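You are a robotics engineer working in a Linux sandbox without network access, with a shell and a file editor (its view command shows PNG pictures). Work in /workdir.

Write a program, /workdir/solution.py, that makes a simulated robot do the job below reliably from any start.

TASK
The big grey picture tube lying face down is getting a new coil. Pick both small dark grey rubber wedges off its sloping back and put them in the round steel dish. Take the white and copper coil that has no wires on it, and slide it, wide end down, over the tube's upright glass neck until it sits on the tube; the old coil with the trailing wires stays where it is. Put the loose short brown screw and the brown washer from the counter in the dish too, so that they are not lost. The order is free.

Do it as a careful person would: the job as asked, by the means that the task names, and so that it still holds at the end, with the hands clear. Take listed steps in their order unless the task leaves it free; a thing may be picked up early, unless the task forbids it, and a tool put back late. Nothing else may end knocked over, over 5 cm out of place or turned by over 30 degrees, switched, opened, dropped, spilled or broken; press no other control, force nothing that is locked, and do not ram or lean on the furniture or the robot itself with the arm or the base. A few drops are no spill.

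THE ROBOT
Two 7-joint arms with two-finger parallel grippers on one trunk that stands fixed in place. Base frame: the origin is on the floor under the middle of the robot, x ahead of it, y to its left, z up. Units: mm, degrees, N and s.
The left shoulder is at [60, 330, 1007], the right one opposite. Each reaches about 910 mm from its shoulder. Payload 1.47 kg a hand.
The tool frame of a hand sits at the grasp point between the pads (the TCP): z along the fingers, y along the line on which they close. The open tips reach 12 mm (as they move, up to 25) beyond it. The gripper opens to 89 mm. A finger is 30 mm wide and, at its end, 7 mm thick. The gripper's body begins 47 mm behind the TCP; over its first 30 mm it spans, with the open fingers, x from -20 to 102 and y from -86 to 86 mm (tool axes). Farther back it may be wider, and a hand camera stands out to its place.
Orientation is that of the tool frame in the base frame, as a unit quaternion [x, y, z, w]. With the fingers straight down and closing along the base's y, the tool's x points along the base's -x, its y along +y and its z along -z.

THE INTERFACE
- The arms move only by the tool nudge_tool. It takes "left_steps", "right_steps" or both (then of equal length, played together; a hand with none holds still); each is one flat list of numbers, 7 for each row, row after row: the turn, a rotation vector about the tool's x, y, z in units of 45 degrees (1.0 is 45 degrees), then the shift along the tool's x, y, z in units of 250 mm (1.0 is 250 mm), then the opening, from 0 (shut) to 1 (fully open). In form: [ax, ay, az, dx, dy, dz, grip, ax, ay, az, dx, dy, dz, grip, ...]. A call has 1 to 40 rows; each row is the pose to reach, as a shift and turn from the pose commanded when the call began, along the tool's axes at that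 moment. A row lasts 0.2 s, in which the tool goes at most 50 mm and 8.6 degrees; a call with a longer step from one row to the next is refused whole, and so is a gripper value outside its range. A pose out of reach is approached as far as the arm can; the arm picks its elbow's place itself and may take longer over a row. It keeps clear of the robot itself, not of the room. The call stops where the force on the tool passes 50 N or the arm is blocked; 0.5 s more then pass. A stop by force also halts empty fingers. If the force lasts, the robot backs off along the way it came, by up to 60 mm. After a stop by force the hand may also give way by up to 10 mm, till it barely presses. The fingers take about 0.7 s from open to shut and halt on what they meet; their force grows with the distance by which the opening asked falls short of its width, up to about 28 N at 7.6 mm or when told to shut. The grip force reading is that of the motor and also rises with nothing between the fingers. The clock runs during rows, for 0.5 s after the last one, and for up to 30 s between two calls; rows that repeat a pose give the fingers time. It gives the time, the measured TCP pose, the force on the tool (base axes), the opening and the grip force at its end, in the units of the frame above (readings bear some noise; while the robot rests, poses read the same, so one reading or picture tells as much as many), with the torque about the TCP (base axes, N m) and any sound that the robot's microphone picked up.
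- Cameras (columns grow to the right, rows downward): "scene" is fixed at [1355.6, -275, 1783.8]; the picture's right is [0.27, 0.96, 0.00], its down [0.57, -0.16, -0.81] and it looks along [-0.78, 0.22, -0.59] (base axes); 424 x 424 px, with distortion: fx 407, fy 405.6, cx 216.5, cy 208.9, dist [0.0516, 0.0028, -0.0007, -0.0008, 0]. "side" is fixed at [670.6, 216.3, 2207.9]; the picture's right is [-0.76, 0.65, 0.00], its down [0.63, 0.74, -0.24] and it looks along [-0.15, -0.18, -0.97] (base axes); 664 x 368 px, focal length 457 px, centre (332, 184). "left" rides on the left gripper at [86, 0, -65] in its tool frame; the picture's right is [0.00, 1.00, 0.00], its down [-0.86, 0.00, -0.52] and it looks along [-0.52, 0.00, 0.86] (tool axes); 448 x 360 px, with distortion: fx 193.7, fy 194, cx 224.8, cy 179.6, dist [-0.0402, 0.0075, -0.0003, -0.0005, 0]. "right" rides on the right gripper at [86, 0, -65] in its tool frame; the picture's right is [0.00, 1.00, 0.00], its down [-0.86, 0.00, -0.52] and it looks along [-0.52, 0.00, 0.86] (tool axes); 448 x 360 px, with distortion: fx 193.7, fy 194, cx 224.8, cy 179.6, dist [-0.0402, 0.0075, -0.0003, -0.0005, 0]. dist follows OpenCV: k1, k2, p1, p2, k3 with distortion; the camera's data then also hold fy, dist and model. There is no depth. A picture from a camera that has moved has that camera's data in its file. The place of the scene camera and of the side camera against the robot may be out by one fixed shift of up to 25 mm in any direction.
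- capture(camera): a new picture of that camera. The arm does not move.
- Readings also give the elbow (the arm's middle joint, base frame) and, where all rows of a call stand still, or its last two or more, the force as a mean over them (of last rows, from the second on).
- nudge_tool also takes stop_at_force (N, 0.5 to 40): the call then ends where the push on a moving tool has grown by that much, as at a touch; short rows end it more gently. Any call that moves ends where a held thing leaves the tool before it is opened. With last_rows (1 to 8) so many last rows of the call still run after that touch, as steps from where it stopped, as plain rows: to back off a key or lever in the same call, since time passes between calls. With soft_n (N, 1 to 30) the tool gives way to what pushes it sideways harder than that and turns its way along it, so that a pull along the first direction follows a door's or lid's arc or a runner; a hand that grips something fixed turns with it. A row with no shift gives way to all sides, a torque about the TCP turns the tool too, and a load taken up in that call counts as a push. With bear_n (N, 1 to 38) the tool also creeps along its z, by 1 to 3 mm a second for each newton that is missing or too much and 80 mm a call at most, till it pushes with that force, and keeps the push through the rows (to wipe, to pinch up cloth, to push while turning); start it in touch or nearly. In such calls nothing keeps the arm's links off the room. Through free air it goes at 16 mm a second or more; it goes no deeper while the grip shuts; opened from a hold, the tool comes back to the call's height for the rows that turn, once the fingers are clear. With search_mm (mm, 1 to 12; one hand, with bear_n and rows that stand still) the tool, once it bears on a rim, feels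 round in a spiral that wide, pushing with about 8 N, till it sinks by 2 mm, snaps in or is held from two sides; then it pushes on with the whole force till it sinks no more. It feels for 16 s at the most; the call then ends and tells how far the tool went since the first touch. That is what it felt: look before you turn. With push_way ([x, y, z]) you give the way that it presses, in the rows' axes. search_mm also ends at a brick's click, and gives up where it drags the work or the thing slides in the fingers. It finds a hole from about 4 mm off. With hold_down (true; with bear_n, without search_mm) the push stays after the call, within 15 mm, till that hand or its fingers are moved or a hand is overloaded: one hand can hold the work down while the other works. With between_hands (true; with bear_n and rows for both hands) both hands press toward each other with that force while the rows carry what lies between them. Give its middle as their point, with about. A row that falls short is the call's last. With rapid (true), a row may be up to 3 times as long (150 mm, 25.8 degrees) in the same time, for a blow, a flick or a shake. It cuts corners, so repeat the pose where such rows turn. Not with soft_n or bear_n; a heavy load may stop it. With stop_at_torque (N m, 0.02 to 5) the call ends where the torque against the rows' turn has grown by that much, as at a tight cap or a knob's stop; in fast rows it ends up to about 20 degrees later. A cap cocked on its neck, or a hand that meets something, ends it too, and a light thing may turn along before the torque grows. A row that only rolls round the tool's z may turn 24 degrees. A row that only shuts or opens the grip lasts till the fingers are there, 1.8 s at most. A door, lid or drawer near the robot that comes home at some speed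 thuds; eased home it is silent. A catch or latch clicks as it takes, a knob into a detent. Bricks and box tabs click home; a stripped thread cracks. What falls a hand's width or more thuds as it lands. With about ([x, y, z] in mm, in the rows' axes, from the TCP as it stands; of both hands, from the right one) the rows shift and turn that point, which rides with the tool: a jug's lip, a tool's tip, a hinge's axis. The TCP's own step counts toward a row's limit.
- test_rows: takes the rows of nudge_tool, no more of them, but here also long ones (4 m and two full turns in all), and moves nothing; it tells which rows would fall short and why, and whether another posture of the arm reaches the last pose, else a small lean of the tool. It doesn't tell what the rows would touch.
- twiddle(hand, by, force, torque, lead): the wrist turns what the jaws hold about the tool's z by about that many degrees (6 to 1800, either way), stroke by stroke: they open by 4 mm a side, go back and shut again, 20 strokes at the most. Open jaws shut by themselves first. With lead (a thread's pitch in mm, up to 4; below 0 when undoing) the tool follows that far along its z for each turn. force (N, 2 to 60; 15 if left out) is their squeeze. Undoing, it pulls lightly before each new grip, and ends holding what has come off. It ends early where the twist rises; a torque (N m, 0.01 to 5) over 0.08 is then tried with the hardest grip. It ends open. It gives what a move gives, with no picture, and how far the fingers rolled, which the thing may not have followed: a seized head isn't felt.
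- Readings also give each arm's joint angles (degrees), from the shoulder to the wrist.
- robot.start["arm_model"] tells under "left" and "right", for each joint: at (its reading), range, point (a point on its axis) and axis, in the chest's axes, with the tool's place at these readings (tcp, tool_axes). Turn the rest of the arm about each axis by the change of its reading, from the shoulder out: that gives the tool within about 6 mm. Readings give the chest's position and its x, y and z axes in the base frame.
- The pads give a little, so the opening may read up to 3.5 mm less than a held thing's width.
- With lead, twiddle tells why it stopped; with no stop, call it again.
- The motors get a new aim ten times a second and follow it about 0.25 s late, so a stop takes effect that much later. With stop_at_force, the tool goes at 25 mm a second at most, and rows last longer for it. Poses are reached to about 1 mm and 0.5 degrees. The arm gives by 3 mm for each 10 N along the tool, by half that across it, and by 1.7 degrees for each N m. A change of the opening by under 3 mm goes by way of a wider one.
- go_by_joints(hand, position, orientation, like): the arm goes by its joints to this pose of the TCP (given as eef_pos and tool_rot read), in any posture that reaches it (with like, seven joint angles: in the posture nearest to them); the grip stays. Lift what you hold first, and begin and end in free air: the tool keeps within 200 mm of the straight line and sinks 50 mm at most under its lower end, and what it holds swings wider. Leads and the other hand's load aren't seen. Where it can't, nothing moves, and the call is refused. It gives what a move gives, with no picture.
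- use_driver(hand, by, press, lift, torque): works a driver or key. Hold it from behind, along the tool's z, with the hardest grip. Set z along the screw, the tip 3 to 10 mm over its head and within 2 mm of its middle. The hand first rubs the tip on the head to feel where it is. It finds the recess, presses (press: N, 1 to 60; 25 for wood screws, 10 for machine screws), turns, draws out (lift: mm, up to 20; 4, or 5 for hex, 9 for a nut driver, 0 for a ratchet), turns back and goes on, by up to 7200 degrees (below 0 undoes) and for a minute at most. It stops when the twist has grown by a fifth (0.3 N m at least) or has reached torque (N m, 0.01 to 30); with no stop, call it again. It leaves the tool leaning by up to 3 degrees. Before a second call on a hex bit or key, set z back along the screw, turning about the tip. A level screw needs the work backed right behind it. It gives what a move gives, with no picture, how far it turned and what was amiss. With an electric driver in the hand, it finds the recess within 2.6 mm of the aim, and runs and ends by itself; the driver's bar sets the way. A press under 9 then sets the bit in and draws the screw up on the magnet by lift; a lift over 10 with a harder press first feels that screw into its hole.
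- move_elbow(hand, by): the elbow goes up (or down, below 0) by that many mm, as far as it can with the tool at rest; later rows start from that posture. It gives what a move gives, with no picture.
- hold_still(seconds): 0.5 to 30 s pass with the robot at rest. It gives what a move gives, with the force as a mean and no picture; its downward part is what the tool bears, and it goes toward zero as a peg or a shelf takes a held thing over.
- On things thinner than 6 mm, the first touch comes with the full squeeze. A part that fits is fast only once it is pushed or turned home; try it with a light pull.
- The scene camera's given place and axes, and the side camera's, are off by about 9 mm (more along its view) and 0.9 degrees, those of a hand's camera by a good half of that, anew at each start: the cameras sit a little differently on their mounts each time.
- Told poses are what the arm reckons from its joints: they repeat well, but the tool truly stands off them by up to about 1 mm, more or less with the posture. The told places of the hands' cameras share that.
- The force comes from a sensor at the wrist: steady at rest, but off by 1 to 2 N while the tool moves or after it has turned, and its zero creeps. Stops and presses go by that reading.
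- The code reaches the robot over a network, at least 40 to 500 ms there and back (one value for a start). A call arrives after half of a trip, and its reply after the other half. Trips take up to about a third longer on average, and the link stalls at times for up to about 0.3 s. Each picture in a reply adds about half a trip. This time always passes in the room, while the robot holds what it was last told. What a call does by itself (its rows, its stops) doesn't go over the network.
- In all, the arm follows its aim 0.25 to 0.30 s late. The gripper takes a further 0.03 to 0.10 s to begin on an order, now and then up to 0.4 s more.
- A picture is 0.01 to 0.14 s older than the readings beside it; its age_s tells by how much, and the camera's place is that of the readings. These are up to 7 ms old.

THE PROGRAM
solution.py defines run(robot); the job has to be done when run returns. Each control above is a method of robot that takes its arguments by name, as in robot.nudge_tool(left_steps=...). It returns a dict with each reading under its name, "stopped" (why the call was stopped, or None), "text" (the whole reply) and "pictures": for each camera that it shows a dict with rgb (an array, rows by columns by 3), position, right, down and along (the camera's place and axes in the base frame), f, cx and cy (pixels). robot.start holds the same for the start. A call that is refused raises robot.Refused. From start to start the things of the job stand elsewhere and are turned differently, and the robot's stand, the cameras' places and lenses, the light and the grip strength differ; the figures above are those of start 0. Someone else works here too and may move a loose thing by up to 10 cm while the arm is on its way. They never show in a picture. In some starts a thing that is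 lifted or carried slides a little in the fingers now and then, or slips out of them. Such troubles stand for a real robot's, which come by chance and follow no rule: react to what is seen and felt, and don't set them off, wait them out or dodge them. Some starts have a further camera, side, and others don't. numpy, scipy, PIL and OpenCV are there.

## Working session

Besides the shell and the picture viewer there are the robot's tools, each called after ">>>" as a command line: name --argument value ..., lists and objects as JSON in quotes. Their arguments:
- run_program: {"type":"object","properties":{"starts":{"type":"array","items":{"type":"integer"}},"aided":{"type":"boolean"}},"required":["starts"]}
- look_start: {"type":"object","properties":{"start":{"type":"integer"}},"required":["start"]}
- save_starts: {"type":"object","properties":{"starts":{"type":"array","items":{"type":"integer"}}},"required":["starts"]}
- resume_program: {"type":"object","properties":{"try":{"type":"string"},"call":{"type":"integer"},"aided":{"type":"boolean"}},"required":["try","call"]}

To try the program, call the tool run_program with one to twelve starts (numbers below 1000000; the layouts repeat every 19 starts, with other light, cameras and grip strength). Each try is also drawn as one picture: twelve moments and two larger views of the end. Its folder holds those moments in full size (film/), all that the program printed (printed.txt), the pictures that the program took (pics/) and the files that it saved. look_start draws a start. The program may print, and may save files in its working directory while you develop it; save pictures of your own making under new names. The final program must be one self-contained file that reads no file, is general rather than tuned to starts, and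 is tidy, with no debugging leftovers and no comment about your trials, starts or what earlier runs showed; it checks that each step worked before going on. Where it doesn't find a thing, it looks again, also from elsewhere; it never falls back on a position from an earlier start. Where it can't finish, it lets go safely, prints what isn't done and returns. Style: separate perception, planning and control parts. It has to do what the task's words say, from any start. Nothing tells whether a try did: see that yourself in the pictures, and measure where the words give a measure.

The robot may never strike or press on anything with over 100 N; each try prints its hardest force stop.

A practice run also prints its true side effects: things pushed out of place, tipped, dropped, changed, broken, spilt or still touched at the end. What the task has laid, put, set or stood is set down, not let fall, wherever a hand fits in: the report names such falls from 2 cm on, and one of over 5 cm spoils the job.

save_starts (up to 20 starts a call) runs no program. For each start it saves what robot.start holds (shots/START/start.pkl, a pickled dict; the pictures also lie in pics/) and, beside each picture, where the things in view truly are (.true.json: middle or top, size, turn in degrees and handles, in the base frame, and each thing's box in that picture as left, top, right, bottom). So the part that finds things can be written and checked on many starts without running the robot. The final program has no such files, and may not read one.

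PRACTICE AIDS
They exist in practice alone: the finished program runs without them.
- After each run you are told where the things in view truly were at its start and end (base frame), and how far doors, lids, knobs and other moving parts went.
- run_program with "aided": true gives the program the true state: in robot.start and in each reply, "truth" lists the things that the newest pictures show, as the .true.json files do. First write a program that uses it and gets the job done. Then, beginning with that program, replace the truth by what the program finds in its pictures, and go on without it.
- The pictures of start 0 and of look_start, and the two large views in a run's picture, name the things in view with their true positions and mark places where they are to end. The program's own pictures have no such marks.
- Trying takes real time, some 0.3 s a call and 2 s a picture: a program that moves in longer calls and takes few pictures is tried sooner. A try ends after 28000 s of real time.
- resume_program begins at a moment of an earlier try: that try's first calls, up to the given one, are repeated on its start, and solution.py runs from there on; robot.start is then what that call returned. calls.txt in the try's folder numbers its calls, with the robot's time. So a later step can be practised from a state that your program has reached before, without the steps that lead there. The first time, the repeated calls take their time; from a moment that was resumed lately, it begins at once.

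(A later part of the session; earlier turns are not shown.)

```bash
cd /workdir && sed -n 900,1430p solution.py
```

```text
                (30, 1.5, 2.5), (40, -0.5, 4.5))


def other_hand(hand):
    return HANDS[1 - HANDS.index(hand)]


# ---- room for the arm ----

def balls(x, y, z, radius):
    """Spheres (x, y, z, radius) that fill a box, rounding off its edges."""
    lines = [np.linspace(low + radius, high - radius, int(np.ceil((high - low) / radius / 1.3)) - 1)
             if high - low > 2.7 * radius else [(low + high) / 2] for low, high in (x, y, z)]
    return np.array([(*centre, radius) for centre in itertools.product(*lines)])


HAND_BALLS = np.vstack([balls((-38, 42), (-53, 53), (-150, -47), 22),
                        balls((-68, -30), (-22, 22), (-122, -73), 13),
                        balls((40, 102), (-22, 22), (-130, -60), 14),
                        [(0, 0, -z, 48) for z in (175, 210, 247)]])
NO_LOAD = np.zeros((0, 4))


def finger_balls(opening):
    half, tip = opening / 2, tip_reach(opening)
    one = np.vstack([balls((-15, 15), (half, half + 8), (tip - 16, tip), 4),
                     balls((-15, 15), (half, half + 14), (tip - 42, tip - 12), 7),
                     balls((-16, 16), (half + 2, half + 36), (-66, tip - 40), 13)])
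    return np.vstack([one, one * [1, -1, 1, 1]])


def arm_balls(hand, pose):
    """Spheres for wrist and forearm with the elbow up, and how much reach the arm has to spare."""
    shoulder, along = SHOULDERS[hand], pose.R[:, 2]
    flange = pose.p - WRIST_BACK * along
    outward = heading(azimuth_of(flange - shoulder))
    aside = unit(outward - (outward @ along) * along)
    wrist = flange - WRIST_ASIDE * aside
    span, line = np.linalg.norm(wrist - shoulder), unit(wrist - shoulder)
    foot = (span ** 2 + UPPER_ARM ** 2 - FOREARM ** 2) / (2 * span)
    rise = np.sqrt(max(UPPER_ARM ** 2 - foot ** 2, 0.0))
    elbow = shoulder + foot * line + rise * unit(UP - line[2] * line)
    centres = [*np.linspace(wrist, elbow, 7), *(wrist + k * np.cross(along, aside) for k in (-50, 50))]
    return np.column_stack([centres, np.full(len(centres), 55.0)]), UPPER_ARM + FOREARM - span


class Obstacles:
    """Distances to everything on the counter, but for one thing that is to be taken."""

    LEVELS = np.arange(0.0, NECK_HEIGHT + 7.0, 7.0)

    def __init__(self, scene, without=None):
        self.grid, self.counter = scene.grid, scene.counter
        heights = np.maximum(scene.tube, scene.clutter)
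        solids = [(scene.dish, (0, 60, 62, 75, 76), (DISH_FLOOR, DISH_FLOOR, DISH_RIM, DISH_RIM, 0))]
        for thing in scene.things + scene.fitted:
            if thing is not without:
                solids.append((thing.middle, *self._outline(thing, thing.foot[2] - scene.counter)))
        for middle, radii, tops in solids:
            heights = np.maximum(heights, np.interp(self.grid.distance_from(middle), radii, tops))
        cells = [cv2.distanceTransform(np.uint8(heights < level - 3.5), cv2.DIST_L2, 5)
                 for level in self.LEVELS]
        self.aside = self.grid.cell * np.minimum(np.dstack(cells), 1000.0)
        self.inland = self.grid.cell * ndimage.distance_transform_edt(scene.extent)

    @staticmethod
    def _outline(thing, foot):
        if thing.fallen:
            return (60, 90, 91), (foot + COIL_RADIUS + 10, foot + 50, 0)
        if thing.kind == "coil":
            tops = foot + np.array([COIL_TOP, COIL_TOP, 95, 30, 20])
            return (0, 25, 57, 70, COIL_RADIUS, COIL_RADIUS + 1), (*tops, 0)
        radius = WEDGE_LENGTH / 2 if thing.kind == "wedge" else 13.0
        return (radius, radius + 1), (foot + 20, 0)

    def gap(self, spheres, over=-np.inf):
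        """The least distance from any of some spheres to an obstacle that stands over a height."""
        above = np.maximum(spheres[:, 2:3] - self.counter - self.LEVELS, 0.0)
        distances = np.hypot(self.aside[self.grid.index(spheres)], above)
        distances = distances[:, self.counter + self.LEVELS > over].min(1, initial=1000.0)
        return float(np.min(distances - spheres[:, 3]))

    def room(self, hand, pose, fingers, load=NO_LOAD, touching=False):
        """The gaps that the fingers (with their load) and the rest of the arm have, and spare reach.

        Fingers that are touching down need no gap from what they stand on.
        """
        arm, spare = arm_balls(hand, pose)
        R = pose.R

        def placed(spheres):
            return np.column_stack([pose.p + spheres[:, :3] @ R.T, spheres[:, 3]])

        fingers = placed(np.vstack([fingers, load]))
        return (self.gap(fingers, fingers[:, 2].min() + 8.0 if touching else -np.inf),
                self.gap(np.vstack([placed(HAND_BALLS), arm])), spare)


# ---- grasps and set-downs ----

@dataclass(frozen=True)
class Approach:
    """A way to bring a hand down on something: from far by near, then along way into contact."""
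    hand: str
    contact: Pose
    way: np.ndarray
    opening: float
    cost: float = 0.0
    stand_off: float = 36.0

    def shifted(self, by):
        return replace(self, contact=self.contact.shifted(by))

    @property
    def near(self):
        return self.contact.shifted(-self.stand_off * self.way)

    @property
    def far(self):
        return self.near.shifted(-90.0 * self.contact.R[:, 2])


@dataclass(frozen=True)
class Hold:
    """A thing in a hand."""
    hand: str
    kind: str
    foot: np.ndarray  # the middle of its underside, in the tool frame
    tilt: float       # the tool's tilt at which it is level
    turned: float     # its azimuth less the tool's
    width: float

    @classmethod
    def of(cls, hand, thing, pose, width):
        level = Pose.of(pose.p, thing.axes.T @ pose.R)
        return cls(hand, thing.kind, (thing.foot - pose.p) @ pose.R, level.tilt,
                   wrapped(thing.azimuth - level.azimuth), width)

    def balls(self):
        """Spheres for the thing, in the tool frame."""
        level = np.array({
            "brass": [(0, 0, 12, 13)],
            "wedge": [(*(along * heading(self.turned) + 9 * UP), 10) for along in (-14, 0, 14)],
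            "coil": [(*(60 * heading(a) + 21 * UP), 23) for a in range(0, 360, 30)] + [(0, 0, 60, 58)],
        }[self.kind])
        return np.column_stack([self.foot + level[:, :3] @ tool_axes(0.0, self.tilt), level[:, 3]])


def cheapest(approaches, obstacles):
    """The approach that is in reach and clear at the least cost, tight spots counted in; or None."""
    best = None
    for approach in sorted(approaches, key=lambda a: a.cost):
        if best and approach.cost >= best.cost:
            break
        fingers, risk = finger_balls(approach.opening), 0.0
        for pose in (approach.contact, approach.near, approach.far):
            finger_gap, arm_gap, spare = obstacles.room(approach.hand, pose, fingers,
                                                        touching=pose is approach.contact)
            ease = min(finger_gap / 6.0, arm_gap / 20.0, (spare - 4.0) / 25.0, 1.0)
            risk = max(risk, 4.0 * (1 - ease) ** 2 if ease > 0.1 else np.inf)
            if np.isinf(risk):
                break
        if approach.cost + risk < (best.cost if best else np.inf):
            best = replace(approach, cost=approach.cost + risk)
    return best


def azimuths_for(hand, place, widest, step):
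    """Azimuths round the arm's own direction to a place, each with a cost for its twist."""
    toward = azimuth_of(place - SHOULDERS[hand])
    return [(toward + twist, 0.6 * (twist / widest) ** 2)
            for twist in np.arange(-widest, widest + 1, step) if abs(toward + twist) < 175]


def grasps(hand, thing):
    """The ways to put a hand's open fingers either side of a thing, down on what lies under them."""
    opening = GRASP_OPENING[thing.kind]

    def approach(azimuth, tilt, corner, cost, way=None):
        pose = Pose(corner, azimuth, tilt)
        pose = pose.shifted(-pose.R @ (-15.0, 0.0, tip_reach(opening)))
        return Approach(hand, pose, pose.R[:, 2] if way is None else way, opening, cost)

    def on_collar(azimuth, tilt, cost, past=1.5, sunk=0.0):
        corner = thing.foot + (COIL_BOARD - sunk) * UP + past * heading(azimuth)
        return approach(azimuth, tilt, corner, cost + abs(tilt - 60) / 8, -UP)

    if thing.fallen:
        upright = [on_collar(azimuth, tilt, 0.0, past, 5.0) for azimuth in range(0, 360, 10)
                   for tilt, past in ((55, 1.5), (65, 5.5), (75, 9.5))]
        turned = [(grasp, grasp.contact.turned(thing.foot, thing.axes)) for grasp in upright]
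        return [replace(grasp, contact=pose, way=pose.R[:, 2], cost=grasp.cost / 2 + abs(pose.bank) / 40)
                for grasp, pose in turned if abs(pose.bank) < 65 and abs(pose.azimuth) < 172]
    if thing.kind == "coil":
        return [on_collar(azimuth, tilt, cost)
                for azimuth, cost in azimuths_for(hand, thing.foot, 36, 12) for tilt in (55, 60, 65)]
    if thing.kind == "brass":
        return [approach(azimuth, tilt, thing.foot - behind * heading(azimuth), cost + extra)
                for azimuth, cost in azimuths_for(hand, thing.foot, 135, 9)
                for tilt, behind, extra in BRASS_GRASPS]
    found, toward = [], azimuth_of(thing.foot - SHOULDERS[hand])
    for sense, behind in ((1, 13.0), (-1, 8.0)):
        azimuth, slope = wrapped(thing.azimuth + 90 * (1 - sense)), sense * thing.slope
        corner = thing.foot - behind * (heading(azimuth) + np.tan(np.radians(slope)) * UP)
        found += [approach(azimuth, slope + lean, corner,
                           abs(lean - 20) / 20 + abs(azimuth - toward) / 90 + (sense < 0))
                  for lean in (0, 10, 20, 28, 36, 42) if abs(azimuth - toward) < 135]
    return found


def plan_lifts(thing, pose, scene):
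    """Routes that lift a gripped thing, to be tried in turn until it comes loose.

    Small things go up to over the dish's rim, and a coil that fell down the neck comes right off it.
    Wedges stick to the tube, and are peeled off by tipping them about one end.
    """
    level = (scene.neck[2] + OVER_NECK if scene.on_neck(thing) else
             scene.counter + (DISH_RIM + 12) * (thing.kind != "coil"))
    lifted = pose.shifted(max(level - thing.foot[2], 25.0) * UP)
    if thing.kind != "wedge" or scene.tube[scene.grid.index(thing.foot)] == 0:
        return [[lifted]] * 2
    to_end = WEDGE_LENGTH / 2 * (heading(thing.azimuth) + np.tan(np.radians(thing.slope)) * UP)
    to_end *= np.sign(to_end @ heading(pose.azimuth))
    tipped = [pose.turned(thing.foot - np.sign(angle) * to_end, leaning(pose.azimuth, angle))
              for angle in (12.0, -12.0, 20.0)]
    return [[peeled.shifted(6.0 * UP), lifted] for peeled in tipped]


def plan_righting(hold, start, obstacles):
    """A clear way that turns a coil upright in the air, about its middle; or None."""
    fingers, load = finger_balls(hold.width), hold.balls()
    middle = start.p + start.R @ (hold.foot + COIL_MIDDLE * tool_axes(0.0, hold.tilt)[2])
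    toward = azimuth_of(middle - SHOULDERS[hold.hand])
    for rise, draw, twist in itertools.product((35, 70, 120), (0, 50, 100), (0, 30, -30)):
        swing = start.R @ turn_between(start.R, tool_axes(toward + twist, hold.tilt))
        route = [start.turned(middle, turn(share * swing)).shifted(rise * UP - draw * heading(toward))
                 for share in np.linspace(0, 1, 19)]
        if (all(a.steps_to(b, np.inf, 40.0) < 1 for a, b in zip(route, route[1:]))
                and all(min(obstacles.room(hold.hand, pose, fingers, load)) > 10.0 for pose in route)):
            return route
    return None


def set_downs(hold, spot, widest=36, step=12):
    """The ways to set a held thing down with its foot on a spot."""
    leans = {"coil": (0,), "brass": (0, -12, 12, -24, 24), "wedge": (0, -10, -20, 10, 20)}[hold.kind]
    opening, found = hold.width + RELEASE_GAP[hold.kind], []
    for (azimuth, cost), lean in itertools.product(azimuths_for(hold.hand, spot, widest, step), leans):
        pose = Pose(spot, azimuth, hold.tilt + lean)
        pose = pose.shifted(-pose.R @ hold.foot)
        pose = pose.shifted(max(spot[2] + tip_drop(opening, pose.tilt) - pose.p[2], 0.0) * UP)
        found.append(Approach(hold.hand, pose, -UP, opening, cost + abs(lean) / 20,
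                              25.0 if hold.kind == "coil" else 40.0))
    return found


def plan_storing(hold, scene, obstacles):
    """Set a thing on the dish's floor: off the middle, to leave room, and beside what lies there."""
    taken = np.any([DISH_GRID.distance_from((0, 0)) > 64, *scene.contents.values()], axis=0)
    free, found = ndimage.distance_transform_edt(~taken), []
    along = (-12, 0, 12) if hold.kind == "wedge" else (-3, 3)
    for offset in [r * heading(a) for r in (16, 26) for a in range(0, 360, 30)] + [np.zeros(3)]:
        for approach in set_downs(hold, scene.dish + offset + DISH_FLOOR * UP, 60, 30):
            pose, half = approach.contact, approach.opening / 2 + 7
            tips = [(x, y, tip_reach(approach.opening)) for x in (-15, 0, 15) for y in (-half, half)]
            tips = np.array(tips) @ pose.R.T + pose.p - scene.dish
            if np.hypot(tips[:, 0], tips[:, 1]).max() > DISH_ROOM:
                continue
            own = offset + np.outer(along, heading(pose.azimuth + hold.turned))
            gap = min(free[DISH_GRID.index(own)].min() - 10, free[DISH_GRID.index(tips)].min(), 6.0)
            cost = approach.cost + (6.0 - gap) / 4 - np.linalg.norm(offset) / 26
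            found.append(replace(approach, cost=cost))
    return cheapest(found, obstacles)


def plan_close_look(scene, place, turned):
    """An approach from whose far pose an empty hand looks down on a place, turned by about an angle."""
    spot = at_height(place, scene.counter + scene.tube[scene.grid.index(place)] + 40.0)
    views = [Approach(hand, Pose(spot, azimuth + turned, tilt), -UP, 30.0, cost + tilt / 20, 48.0)
             for hand in HANDS for azimuth, cost in azimuths_for(hand, spot, 45, 15) for tilt in (0, 20)]
    return cheapest(views, Obstacles(scene))


def plan_seating(hold, scene, obstacles):
    """Bring the coil over the neck; its contact pose has the coil's foot just over the neck's tip."""
    over = set_downs(hold, scene.neck + OVER_NECK * UP)
    return cheapest([replace(approach, stand_off=0.0) for approach in over], obstacles)


def plan_standing(hold, scene, obstacles, taker, near):
    """Set a thing on a free spot of the counter, near a place, from which a given hand can take it."""
    grid, radius = scene.grid, COIL_RADIUS if hold.kind == "coil" else 45.0
    free = np.minimum(obstacles.aside[..., 1], obstacles.inland)
    reach = np.maximum(*(grid.distance_from(SHOULDERS[hand]) for hand in (hold.hand, taker)))
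    costs = (np.maximum(radius + 35 - free, 0) / 20 + np.maximum(reach, 550) / 200
             + grid.distance_from(near) / 600)
    costs, best = np.where(free > radius + 8, costs, np.inf), None
    for _ in range(40):
        cell = np.unravel_index(np.argmin(costs), costs.shape)
        if np.isinf(costs[cell]) or (best and costs[cell] > best.cost):
            break
        spot = at_height(grid.place(cell), scene.counter)
        put = cheapest(set_downs(hold, spot), obstacles)
        take = put and cheapest(grasps(taker, Thing(hold.kind, spot, put.contact.azimuth + hold.turned)),
                                obstacles)
        if take and (best is None or put.cost + take.cost + costs[cell] < best.cost):
            best = replace(put, cost=put.cost + take.cost + costs[cell])
        costs[grid.distance_from(spot) < 25] = np.inf
    return best


def plan_delivery(hold, scene, obstacles):
    return (plan_seating if hold.kind == "coil" else plan_storing)(hold, scene, obstacles)


def plan_taking(thing, scene, tried=()):
    """The best grasp, by a hand that can also deliver the thing if there is one; or None.

    Grasps like those that were tried in vain count as dearer.
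    """
    obstacles, options = Obstacles(scene, thing), []
    for hand in HANDS:
        fresh = [replace(grasp, cost=grasp.cost + sum(
            0.7 for old in tried if old.hand == hand and old.contact.steps_to(grasp.contact, 60, 8) < 1))
            for grasp in grasps(hand, thing)]
        grasp = cheapest(fresh, obstacles)
        if grasp:
            hold = Hold.of(hand, thing, grasp.contact, GRASP_OPENING[thing.kind] - 19)
            if thing.fallen and not plan_righting(hold, grasp.contact.shifted(25.0 * UP), obstacles):
                continue
            delivery = plan_delivery(hold, scene, obstacles)
            options.append((grasp.cost + (delivery.cost if delivery else 20.0), grasp))
    return min(options, key=lambda option: option[0])[1] if options else None


# ---- ways through the air ----

def plan_route(hand, start, goal, obstacles, opening):
    """The shortest clear way of an empty hand among straight, arched and drawn-in ones; or None."""
    fingers = finger_balls(opening)

    def ease(pose):
        finger_gap, arm_gap, spare = obstacles.room(hand, pose, fingers)
        return np.array([min(finger_gap, arm_gap), spare])

    def via(share, rise, draw, turned):
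        p = at_height(start.toward(goal, share).p, max(start.p[2], goal.p[2]) + rise)
        return replace(start.toward(goal, turned), p=p - draw * heading(azimuth_of(p - SHOULDERS[hand])))

    routes = [[]]
    for rise, draw in itertools.product((-100, 0, 50, 100, 170), (0, 70, 150, 250)):
        routes += [[via(share, rise, draw, share)] for share in (0.0, 0.3, 0.5, 0.7, 1.0)]
        routes += [[via(a, rise, draw, 0.0), via(b, rise, draw, 1.0)] for a, b in ((0, 1), (0.2, 0.8))]
    routes = [[start, *vias, goal] for vias in routes
              if all(pose.p[2] >= min(start.p[2], goal.p[2]) for pose in vias)]
    routes.sort(key=length_of)
    ends = ease(start), ease(goal)
    for wanted in ((45.0, 20.0), (25.0, 8.0), (10.0, 4.0)):
        def passable(pose):
            least = [end - 2.0 + 0.25 * np.linalg.norm(pose.p - at.p) * np.array([1.0, 0.0])
                     for end, at in zip(ends, (start, goal))]
            return np.all(ease(pose) >= np.min([wanted, *least], axis=0))

        for route in routes:
            if all(passable(pose) for pose in spaced(route, 20, 6)):
                return route[1:]
    return None


def length_of(route):
    return np.linalg.norm(np.diff([pose.p for pose in route], axis=0), axis=1).sum()


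def plan_carry(hold, start, goal, obstacles):
    """A short way that keeps a load low over what lies under it, and over the counter; or None."""
    fingers, load = finger_balls(hold.width), hold.balls()

    def ease(pose):
        return np.array(obstacles.room(hold.hand, pose, fingers, load))

    wanted = CARRY_GAP[hold.kind], np.clip(min(ease(start)[1], ease(goal)[1]) - 1.0, 12.0, 30.0)

    def lowest_clear(pose):
        low, high = min(start.p[2], goal.p[2]) - 4.0, obstacles.counter + 560.0
        while high - low > 4.0:
            middle = (low + high) / 2
            clear = np.all(ease(replace(pose, p=at_height(pose.p, middle)))[:2] >= wanted)
            low, high = (low, middle) if clear else (middle, high)
        return high

    shares = np.linspace(0, 1, 2 + int(start.steps_to(goal, 15, 6)))
    span, aside = apart(start.p, goal.p), heading(azimuth_of(goal.p - start.p) + 90)
    best, least = None, np.inf
    for bend in (0.0, 0.15, -0.15, 0.3, -0.3):
        track = [start.toward(goal, s).shifted(4 * s * (1 - s) * bend * span * aside) for s in shares]
        z = np.array([lowest_clear(pose) for pose in track])
        z = np.max(z - 3.0 * span * np.abs(shares[:, None] - shares), axis=1)
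        z = np.minimum(np.maximum.accumulate(np.maximum(z, start.p[2] * (shares == 0))),
                       np.maximum.accumulate(np.maximum(z, goal.p[2] * (shares == 1))[::-1])[::-1])
        route = [start, *(replace(pose, p=at_height(pose.p, h)) for pose, h in zip(track, z)), goal]
        inland = obstacles.inland[obstacles.grid.index([pose.p for pose in track])]
        cost = length_of(route) + 10 * np.maximum(40 - inland, 0).mean()
        if cost < least and all(ease(pose)[2] > 3.0 for pose in route):
            best, least = route[1:], cost
    return best


# ======================================================================================
# Control
# ======================================================================================

ELBOW_UP = [0.0, -46.0, 0.0, 114.0, 0.0, 68.0, 0.0]
HELD_WIDTH = {"wedge": (8.0, 25.0), "brass": (3.0, 31.0), "coil": (33.0, 67.0)}


class Setback(Exception):
    """A step did not work as planned."""


class Replan(Setback):
    """A step has to be planned anew, on what has just been seen."""


class Slip(Setback):
    """A thing has left the fingers."""

    def __init__(self, kind, place):
        super().__init__(f"the {NAMES[kind]} slipped out of the fingers")
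        self.drop = kind, place


class Arm:
    """One arm with its gripper and camera. Every move is checked and raises Setback if it fails."""

    def __init__(self, robot, hand):
        self.robot, self.hand, self.reply = robot, hand, robot.start
        self.asked_opening = FULL_OPENING
        self.mount, self.tint = np.zeros(6), np.ones(3)
        self.hold = None
        self.way_out = []  # poses that lead from among the things back to free air

    def read(self, name):
        return np.asarray(self.reply[f"{self.hand}_{name}"], float)

    @property
    def opening(self):
        return float(self.read("opening"))

    @property
    def pose(self):
        return Pose.of(self.read("eef_pos"), Rotation.from_quat(self.read("tool_rot")).as_matrix())

    def look(self):
        view = View(self.hand, self.robot.capture(camera=self.hand)["pictures"][self.hand], self.opening)
        view.set_mount(self.mount)
        view.set_tint(self.tint)
        return view

    def unfold(self, pose):
        """Go to a pose in the elbow-up posture that the planning assumes."""
        self.reply = self.robot.go_by_joints(hand=self.hand, position=pose.p.tolist(), like=ELBOW_UP,
                                             orientation=Rotation.from_matrix(pose.R).as_quat().tolist())
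        self._arrive(pose, self.reply["stopped"])

    def reaches(self, poses):
        return not any("fall short" in key for key in self.robot.test_rows(**self._steps(poses)))

    def glide(self, route, step=40.0, flowing=False):
        """Go through some poses in free air, easing into each, or flowing through to the last."""
        route = [self.pose, *route]
        legs = [route] if flowing else zip(route, route[1:])
        rows = [pose for leg in legs for pose in spaced(leg, step, 7.5, eased=True) + [leg[-1]]]
        self._arrive(route[-1], self._nudge(rows))

    def feel(self, *route, force=4.0, step=3.0):
        """Go slowly through some poses; True if a touch or a pull ended the move."""
        stopped = self._nudge(spaced([self.pose, *route], step, 2.0) + [route[-1]], stop_at_force=force)
        if stopped and ("force" in stopped or "blocked" in stopped):
            return True
        self._arrive(route[-1], stopped)
        return False

    def creep(self, goal):
        """Go slowly to a pose close to things, on a way on which nothing should be touched."""
        if all(self.feel(goal, force=6.0, step=10.0) for _ in range(2)):
            raise Setback("something is in the hand's way")

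    def search(self, width, force):
        """Bear down and feel round in a spiral until the load sinks."""
        down = -UP @ self.pose.R
        self._nudge([self.pose] * 3, bear_n=force, search_mm=width, push_way=down.tolist())

    def grip(self, opening):
        self.asked_opening = opening
        row = [0.0] * 6 + [opening / FULL_OPENING]
        self.reply = self.robot.nudge_tool(**{f"{self.hand}_steps": row})

    def release(self):
        hold, self.hold = self.hold, None
        self.grip(min(max(self.opening, hold.width) + RELEASE_GAP[hold.kind], FULL_OPENING))

    def _steps(self, poses):
        p, R = self.read("eef_pos"), Rotation.from_quat(self.read("tool_rot")).as_matrix()
        rows = [[*turn_between(R, pose.R) / (np.pi / 4), *(pose.p - p) @ R / 250.0,
                 self.asked_opening / FULL_OPENING] for pose in poses]
        return {f"{self.hand}_steps": np.ravel(rows).tolist()}

    def _nudge(self, poses, **options):
        """Play rows; returns why they stopped, if they did."""
        for first in range(0, len(poses), 40):
            self.reply = self.robot.nudge_tool(**self._steps(poses[first:first + 40]), **options)
            stopped = self.reply["stopped"]
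            if self.hold and ("left the tool" in (stopped or "")
                              or self.opening < HELD_WIDTH[self.hold.kind][0]):
                kind = self.hold.kind
                self.release()
                raise Slip(kind, self.pose.p)
            if stopped:
                return stopped
        return None

    def _arrive(self, goal, stopped):
        """Make up for a small lag at the end of a move, and check that the hand is there."""
        if not stopped and 1 < self.pose.steps_to(goal, 6.0, 3.0) < 5:
            stopped = self._nudge(spaced([self.pose, goal], 10.0, 3.0) + [goal] * 2)
        if stopped or self.pose.steps_to(goal, 6.0, 3.0) > 1:
            raise Setback(f"the {self.hand} hand did not arrive: {stopped or 'out of reach'}")


def poses(*rows):
    return [Pose(np.array(row[:3], float), *row[3:]) for row in rows]
```

```bash
cd /workdir && sed -n 1430,1870p solution.py
```

```text
    return [Pose(np.array(row[:3], float), *row[3:]) for row in rows]


PARKED = dict(zip(HANDS, poses((360, 400, 1350, 0, 45), (360, -400, 1350, 0, 45))))
LOOKOUTS = [  # high over the counter; surveys take these sets in turn, later ones a little aside
    {"left": poses((400, 330, 1330, 0, 45), (480, 110, 1330, 35, 48),
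                   (540, 300, 1330, 0, 25), (460, 480, 1330, -40, 55)),
     "right": poses((400, -330, 1330, 0, 45), (520, -110, 1320, -35, 42),
                    (620, -260, 1290, 5, 28), (470, -480, 1300, 45, 55))},
    {"left": poses((430, 220, 1330, 20, 48), (480, 40, 1320, -25, 40),
                   (560, 180, 1330, -5, 30), (520, 420, 1340, -15, 35)),
     "right": poses((430, -420, 1300, 15, 38), (580, -380, 1280, -10, 30),
                    (540, -130, 1300, 5, 25), (470, -160, 1320, 40, 48))}]
WORK_AREA = Grid((380, -750), (1100, 700), 3.0)
TIP_PLAY = {"wedge": 2.5, "brass": 0.0, "coil": 3.5}  # the tips advance as the fingers shut
FAILED_FITS = (IndexError, ValueError, cv2.error)  # from pictures that show too little to work on
PASSES, MOST_SETBACKS = 2, 4  # setbacks for each kind of thing in a pass


class Job:
    """The steps of the work, their order, and what to do when one fails."""

    def __init__(self, robot):
        self.arms = {hand: Arm(robot, hand) for hand in HANDS}
        self.troubles = (Setback, robot.Refused, *FAILED_FITS)
        self.scene, self.surveys = None, 0
        self.earlier_views = []  # of the survey before
        self.visits, self.grasps = [], []  # the places and the grasps that were tried
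        self.coil_seated = False  # whether a hand has felt the tube bear it

    # ---- looking ----

    def survey(self):
        """Look over the counter with both hands and find all that is still to be moved."""
        views, aside = [], (0.0, 35.0, -35.0)[self.surveys // len(LOOKOUTS) % 3] * heading(90)
        for arm in self.arms.values():
            self.park(arm)
        for hand, arm in self.arms.items():
            arm.grip(0.0)
            for pose in LOOKOUTS[self.surveys % len(LOOKOUTS)][hand]:
                arm.glide([pose.shifted(aside)], 48.0)
                views.append(arm.look())
            arm.glide([PARKED[hand]], 48.0)
        self.surveys += 1
        scene = self.scene or self.set_up(views)
        middle, scene.things = (650.0, -100.0), []
        on_neck = find_fitted_coil(views, scene) if self.grasps else []
        scene.fitted = on_neck if self.coil_seated else []
        scene.things = [] if scene.fitted else on_neck or find_coil(views, scene, middle, 750)
        dish = find_dish(views, scene, middle, 480)
        if dish is None:
            raise Setback("the dish is not in sight")
        scene.dish = dish
        if not scene.fitted and not scene.things:
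            scene.things = fit_coil(views, scene)
        map_counter(views + self.earlier_views, scene)
        self.scene, self.earlier_views = scene, views
        self.note_lost(views, middle, 580)
        for place in [scene.dish] + [place for _, place in scene.drops[-2:]]:
            if any(self.lost(kind) for kind in AREA_SEEN):
                self.look_closely(place)

    def set_up(self, views):
        """Calibrate the cameras on the first views, and find the counter and the tube."""
        for view in views:
            view.set_mount(np.zeros(6))
        mounts, features = calibrate(views)
        counter = counter_height(features)
        for hand, arm in self.arms.items():
            own = [view for view in views if view.hand == hand]
            arm.mount, arm.tint = mounts[hand], counter_tint(own, WORK_AREA.points(counter))
            for view in own:
                view.set_tint(arm.tint)
        tube = find_tube(views, WORK_AREA, counter)
        if tube is None:
            raise Setback("the tube's neck is not in sight")
        return Scene(WORK_AREA, tube[0][2] - NECK_HEIGHT, *tube)

    def note_lost(self, views, near, reach):
        """Note the places of lost small things that some views show."""
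        things = self.scene.things
        for kind in filter(self.lost, AREA_SEEN):
            things += [seen for seen in FINDERS[kind](views, self.scene, near, reach)
                       if all(apart(seen.foot, thing.foot) > 15 for thing in things)][:self.lost(kind)]

    def look_closely(self, place):
        """Look for lost things at and round a place, from another side after each survey."""
        approach = plan_close_look(self.scene, place, (0.0, 50.0, -50.0)[self.surveys % 3])
        if approach:
            arm = self.arms[approach.hand]
            self.go_to(arm, approach)
            view = arm.look()
            if self.grasps and place is self.scene.dish:
                self.count_stored(view)
            self.note_lost([view], place, 200)

    def count_stored(self, view):
        """Count lost things as stored where the dish shows more patches, or more area, of their kind."""
        scene = self.scene
        dish = find_dish([view], scene, scene.dish, 125)
        if dish is None:
            raise Setback("the dish is not where it was seen")
        scene.dish, scene.contents = dish, dish_contents(view, dish)
        for kind, mask in scene.contents.items():
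            grown = mask.sum() - sum(scene.stored[kind])
            patches = sum(len(cells) > 0.42 * AREA_SEEN[kind] for cells in blobs(mask, DISH_GRID))
            count = max(int(grown / AREA_SEEN[kind] + 0.58), patches - len(scene.stored[kind]))
            count = min(count, self.lost(kind))
            scene.stored[kind] += [float(grown / count) for _ in range(count)]

    def find_again(self, arm, thing):
        """Correct a thing's place from a close look; returns the shift, and whether it was moved."""
        others = [other for other in self.scene.of_kind(thing.kind) if other is not thing]
        found = (find_fallen_coil(arm.look(), thing) if thing.fallen or self.scene.on_neck(thing) else
                 FINDERS[thing.kind]([arm.look()], self.scene, thing.foot, 125))
        found = [seen for seen in found if all(apart(seen.foot, other.foot) > 12 for other in others)]
        if not found:
            raise Setback(f"the {NAMES[thing.kind]} is not where it was seen")
        seen = min(found, key=lambda seen: apart(seen.foot, thing.foot))
        shift, turned = seen.foot - thing.foot, wrapped(seen.azimuth - thing.azimuth)
        thing.foot, thing.azimuth, thing.slope = seen.foot, seen.azimuth, seen.slope
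        return shift, np.linalg.norm(shift) > 7 or abs(turned) > 10

    def find_collar(self, arm, view):
        """Measure how the coil lies in the hand; returns the middle of its collar's top."""
        pose = arm.pose
        expected = pose.p + pose.R @ arm.hold.foot + COIL_TOP * UP
        top, score = fit_round([view], COLLAR, expected, 12, 7.5, 0.5)
        if score < 0.4:
            raise Setback("the coil's collar is not in sight between the fingers")
        arm.hold = replace(arm.hold, foot=(top - COIL_TOP * UP - pose.p) @ pose.R)
        return top

    # ---- getting about ----

    def travel(self, arm, goal):
        """Take an empty hand to a pose; from a tight spot it rises first."""
        obstacles = Obstacles(self.scene)
        for rise in (0.0, 60.0, 120.0):
            start = arm.pose.shifted(rise * UP)
            route = plan_route(arm.hand, start, goal, obstacles, arm.opening)
            if route:
                arm.glide([start] * (rise > 0) + route, 45.0)
                return
        raise Setback(f"the {arm.hand} hand has no clear way")

    def go_to(self, arm, approach):
        """Take an empty hand to the far pose of an approach, with the other one out of the way."""
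        self.park(self.arms[other_hand(arm.hand)])
        arm.grip(approach.opening)
        self.travel(arm, approach.far)

    def carry(self, arm, goal):
        route = plan_carry(arm.hold, arm.pose, goal, Obstacles(self.scene))
        if route is None:
            raise Setback(f"there is no clear way for the {NAMES[arm.hold.kind]}")
        arm.glide(route, 25.0, flowing=True)

    def back_out(self, arm):
        route, arm.way_out = arm.way_out, []
        if route:
            arm.glide(route, 20.0)

    def park(self, arm):
        self.back_out(arm)
        if self.scene is None:
            arm.glide([PARKED[arm.hand]])
        elif arm.pose.steps_to(PARKED[arm.hand], 10, 5) > 1:
            self.travel(arm, PARKED[arm.hand])

    def touch_down(self, arm, approach, early, late):
        """Go on from near until a touch, which has to come about where it is expected."""
        for _ in range(2):
            touched = arm.feel(approach.contact.shifted((late + 3) * approach.way))
            beyond = (arm.pose.p - approach.contact.p) @ approach.way
            if beyond > -3.0:
                break
        if not touched:
            raise Setback("nothing was felt where a touch was expected")
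        if not -early < beyond < late:
            raise Setback(f"the touch came {beyond:+.0f} mm from where it was expected")

    # ---- taking ----

    def aim_at(self, thing):
        """Bring an open hand near a thing, looking again until it is where the grasp expects it.

        If it twice shows from the far pose but not from the near one, the far look has to do.
        """
        tried, unseen_before = list(self.grasps), False
        for _ in range(5):
            grasp = plan_taking(thing, self.scene, tried)
            if grasp is None:
                raise Setback(f"no hand can get at the {NAMES[thing.kind]}")
            arm = self.arms[grasp.hand]
            self.grasps.append(grasp)
            self.go_to(arm, grasp)
            if not arm.reaches([grasp.near, grasp.contact]):
                tried.append(grasp)
                continue
            shift, moved = self.find_again(arm, thing)
            if moved:
                continue
            grasp = grasp.shifted(shift)
            arm.way_out = [grasp.far]
            arm.creep(grasp.near)
            try:
                shift, moved = self.find_again(arm, thing)
            except Setback:
                shift, moved, unseen_before = np.zeros(3), not unseen_before, True
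            if not moved:
                return arm, grasp.shifted(shift)
            self.back_out(arm)
        raise Setback(f"the {NAMES[thing.kind]} does not stay in reach")

    def take(self, thing):
        arm, grasp = self.aim_at(thing)
        arm.glide([grasp.near])
        arm.way_out = [grasp.near, grasp.far]
        play = -TIP_PLAY[thing.kind] * grasp.way * (not thing.fallen)
        if thing.fallen:  # it gives way to a touch
            arm.feel(grasp.contact)
        else:
            self.touch_down(arm, grasp, early=8.0, late=10.0)
        if play.any():
            arm.glide([arm.pose.shifted(play)])
        arm.grip(0.0)
        least, most = HELD_WIDTH[thing.kind]
        if not least < arm.opening < most:
            arm.grip(grasp.opening)
            raise Setback(f"the fingers did not close on the {NAMES[thing.kind]}")
        arm.hold = Hold.of(arm.hand, thing, grasp.contact.shifted(play), arm.opening)
        self.scene.things = [other for other in self.scene.things if other is not thing]
        if all(arm.feel(*lift, force=25.0) for lift in plan_lifts(thing, arm.pose, self.scene)):
            arm.hold = None
            arm.grip(grasp.opening)
            raise Setback(f"the {NAMES[thing.kind]} does not come loose")
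        arm.way_out = []
        if thing.fallen:
            self.set_upright(arm)
        elif thing.kind == "coil":
            self.find_collar(arm, arm.look())

    def set_upright(self, arm):
        """Turn a fallen coil upright and stand it on the counter, to be gripped anew."""
        route = plan_righting(arm.hold, arm.pose, Obstacles(self.scene))
        if route is None:
            raise Setback("there is no room to turn the coil upright")
        arm.glide(route, 20.0, flowing=True)
        self.find_collar(arm, arm.look())
        can_seat = plan_seating(arm.hold, self.scene, Obstacles(self.scene))
        self.stand(arm, arm.hand if can_seat else other_hand(arm.hand), early=30.0)

    # ---- setting down ----

    def deliver(self, arm):
        """Bring the held thing to its place, or else to where the other hand can take it over."""
        approach = plan_delivery(arm.hold, self.scene, Obstacles(self.scene))
        if approach is None:
            self.stand(arm, other_hand(arm.hand))
        elif arm.hold.kind == "coil":
            self.seat(arm, approach)
        else:
            self.store(arm, approach)

    def let_go(self, arm, way_out):
        """Open the hand on a thing that stands and draw back; tells where the thing stands."""
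        hold, pose = arm.hold, arm.pose
        arm.way_out = way_out
        arm.release()
        self.back_out(arm)
        return Thing(hold.kind, pose.p + pose.R @ hold.foot, wrapped(pose.azimuth + hold.turned))

    def stand(self, arm, taker, early=12.0):
        """Stand the held thing on a free spot of the counter, for a given hand to take."""
        self.back_out(arm)
        approach = plan_standing(arm.hold, self.scene, Obstacles(self.scene), taker, arm.pose.p)
        if approach is None:
            raise Setback(f"there is no free spot for the {NAMES[arm.hold.kind]}")
        self.carry(arm, approach.near)
        arm.way_out = [approach.near]
        self.touch_down(arm, approach, early, late=12.0)
        thing = self.let_go(arm, [approach.near, approach.far])
        self.scene.things.append(replace(thing, foot=at_height(thing.foot, self.scene.counter)))

    def store(self, arm, approach):
        """Set the held thing on the dish's floor and see that it lies there."""
        scene, kind = self.scene, arm.hold.kind
        self.carry(arm, approach.near)
        dish = find_dish([arm.look()], scene, scene.dish, 125)
        if dish is None or apart(dish, scene.dish) > 8:
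            arm.glide([approach.far], 20.0)
            dish = find_dish([arm.look()], scene, scene.dish, 125)
        if dish is None:
            raise Setback("the dish is not where it was seen")
        shift, scene.dish = dish - scene.dish, dish
        if np.linalg.norm(shift) > 8:
            raise Replan("the dish has been moved")
        approach = approach.shifted(shift / 2)
        arm.glide([approach.near], 20.0)
        arm.way_out = [approach.near]
        self.touch_down(arm, approach, early=22.0, late=8.0)
        self.let_go(arm, [approach.near, approach.far])
        missing = self.missing(kind)
        self.count_stored(arm.look())
        if self.missing(kind) == missing:
            raise Setback(f"the {NAMES[kind]} is not to be seen in the dish")

    def centre_on_neck(self, arm, within):
        """With the neck's tip under the collar, shift until it is seen in its middle."""
        for _ in range(5):
            view = arm.look()
            top = self.find_collar(arm, view)
            tip, score = fit_round([view], NECK_TIP, self.scene.neck, 10, 0, 0.4)
            if score < 0.45 or apart(tip, top) < within:
                return
            arm.glide([arm.pose.shifted(at_height(tip - top, 0.0))])

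    def seat(self, arm, approach):
        """Slide the coil down the neck, and let go only once the tube bears it."""
        neck = self.scene.neck

        def depth():
            pose = arm.pose
            return neck[2] - COIL_TOP - (pose.p + pose.R @ arm.hold.foot)[2]

        def at_depth(wanted):
            return arm.pose.shifted((depth() - wanted) * UP)

        def sink():
            return arm.feel(at_depth(SEATED_DEPTH + 14.0), force=5.0)

        self.carry(arm, approach.contact)
        arm.glide([arm.pose.shifted(at_height(neck - self.find_collar(arm, arm.look()), 0.0))])
        arm.way_out = [arm.pose]
        for attempt in range(4):
            for stage, within in ((-34.0, 1.5), (-8.0, 0.45)):
                arm.feel(at_depth(stage), force=6.0, step=10.0)
                self.centre_on_neck(arm, within)
            touched = sink()
            if touched and depth() < SEATED_DEPTH - 8.0:
                if attempt > 0:
                    arm.search(width=4.0, force=6.0)
                touched = sink()
            if touched and abs(depth() - SEATED_DEPTH) < 8.0:
                break
            arm.glide([at_depth(-36.0)], 10.0)
        else:
            raise Setback("the coil does not slide down the neck")
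        self.coil_seated = True
        self.let_go(arm, [arm.pose.shifted(-90.0 * arm.pose.R[:, 2])])
        self.scene.fitted = find_fitted_coil([arm.look()], self.scene)
        if not self.scene.fitted:
            raise Setback("the coil is not to be seen on the tube")

    def lower(self, arm):
        """As a last resort, lower the held thing onto what lies under it and let go there."""
        start = arm.pose
        arm.feel(replace(start, p=at_height(start.p, self.scene.counter)), step=6.0)
        self.let_go(arm, [start, start.shifted(-60.0 * start.R[:, 2])])

    # ---- the whole ----

    def missing(self, kind):
        """How many things of a kind are not in their place yet."""
        if self.scene is None:
            return WANTED[kind]
        return WANTED[kind] - len(self.scene.fitted if kind == "coil" else self.scene.stored[kind])

    def lost(self, kind):
        """How many of the missing things have no known place."""
        return self.missing(kind) - len(self.scene.of_kind(kind))

    def holding(self):
        return next((arm for arm in self.arms.values() if arm.hold), None)

    def advance(self, kind):
        """Do the next step for one kind of thing."""
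        if self.holding():
            self.deliver(self.holding())
        elif self.scene.of_kind(kind):
            thing = min(self.scene.of_kind(kind),
                        key=lambda thing: sum(apart(place, thing.foot) < 30 for place in self.visits))
            self.visits.append(thing.foot)
            self.take(thing)
        else:
            raise Setback(f"no {NAMES[kind]} is in sight")

    def empty_hands(self):
        """Stand a held thing on the counter, or failing that on what lies under it."""
        for step in (lambda arm: self.stand(arm, arm.hand),) * 2 + (self.lower,):
            if self.holding():
                self.attempt(step, self.holding())

    def attempt(self, step, *arguments):
        """Do a step; returns what went wrong, if anything did."""
        try:
            step(*arguments)
        except self.troubles as trouble:
            print(f"Setback: {trouble}.")
            if isinstance(trouble, Slip):
                self.scene.drops.append(trouble.drop)
            return trouble
        return None

    def refresh(self):
        self.empty_hands()
        self.survey()

    def work(self):
        """Go through the kinds in order; after a setback, put the load down and look anew."""
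        for hand, arm in self.arms.items():
            self.attempt(arm.unfold, PARKED[hand])
        stale = True
        for kind in list(WANTED) * PASSES:
            setbacks = 0
            while self.missing(kind) and setbacks < MOST_SETBACKS:
                trouble = self.attempt(self.refresh) if stale else self.attempt(self.advance, kind)
                stale = trouble is not None and not isinstance(trouble, Replan)
                setbacks += trouble is not None

    def finish(self):
        """Leave the hands empty and clear, and tell how far the job has come."""
        self.empty_hands()
        for arm in self.arms.values():
            self.attempt(self.park, arm)
        undone = [f"{self.missing(kind)} x {NAMES[kind]}" for kind in WANTED if self.missing(kind)]
        print("Not in place: " + ", ".join(undone) + "." if undone else
              "Done: the coil sits on the tube; the wedges, the screw and the washer are in the dish.")


def run(robot):
    job = Job(robot)
    try:
        job.work()
    finally:
        job.finish()
```

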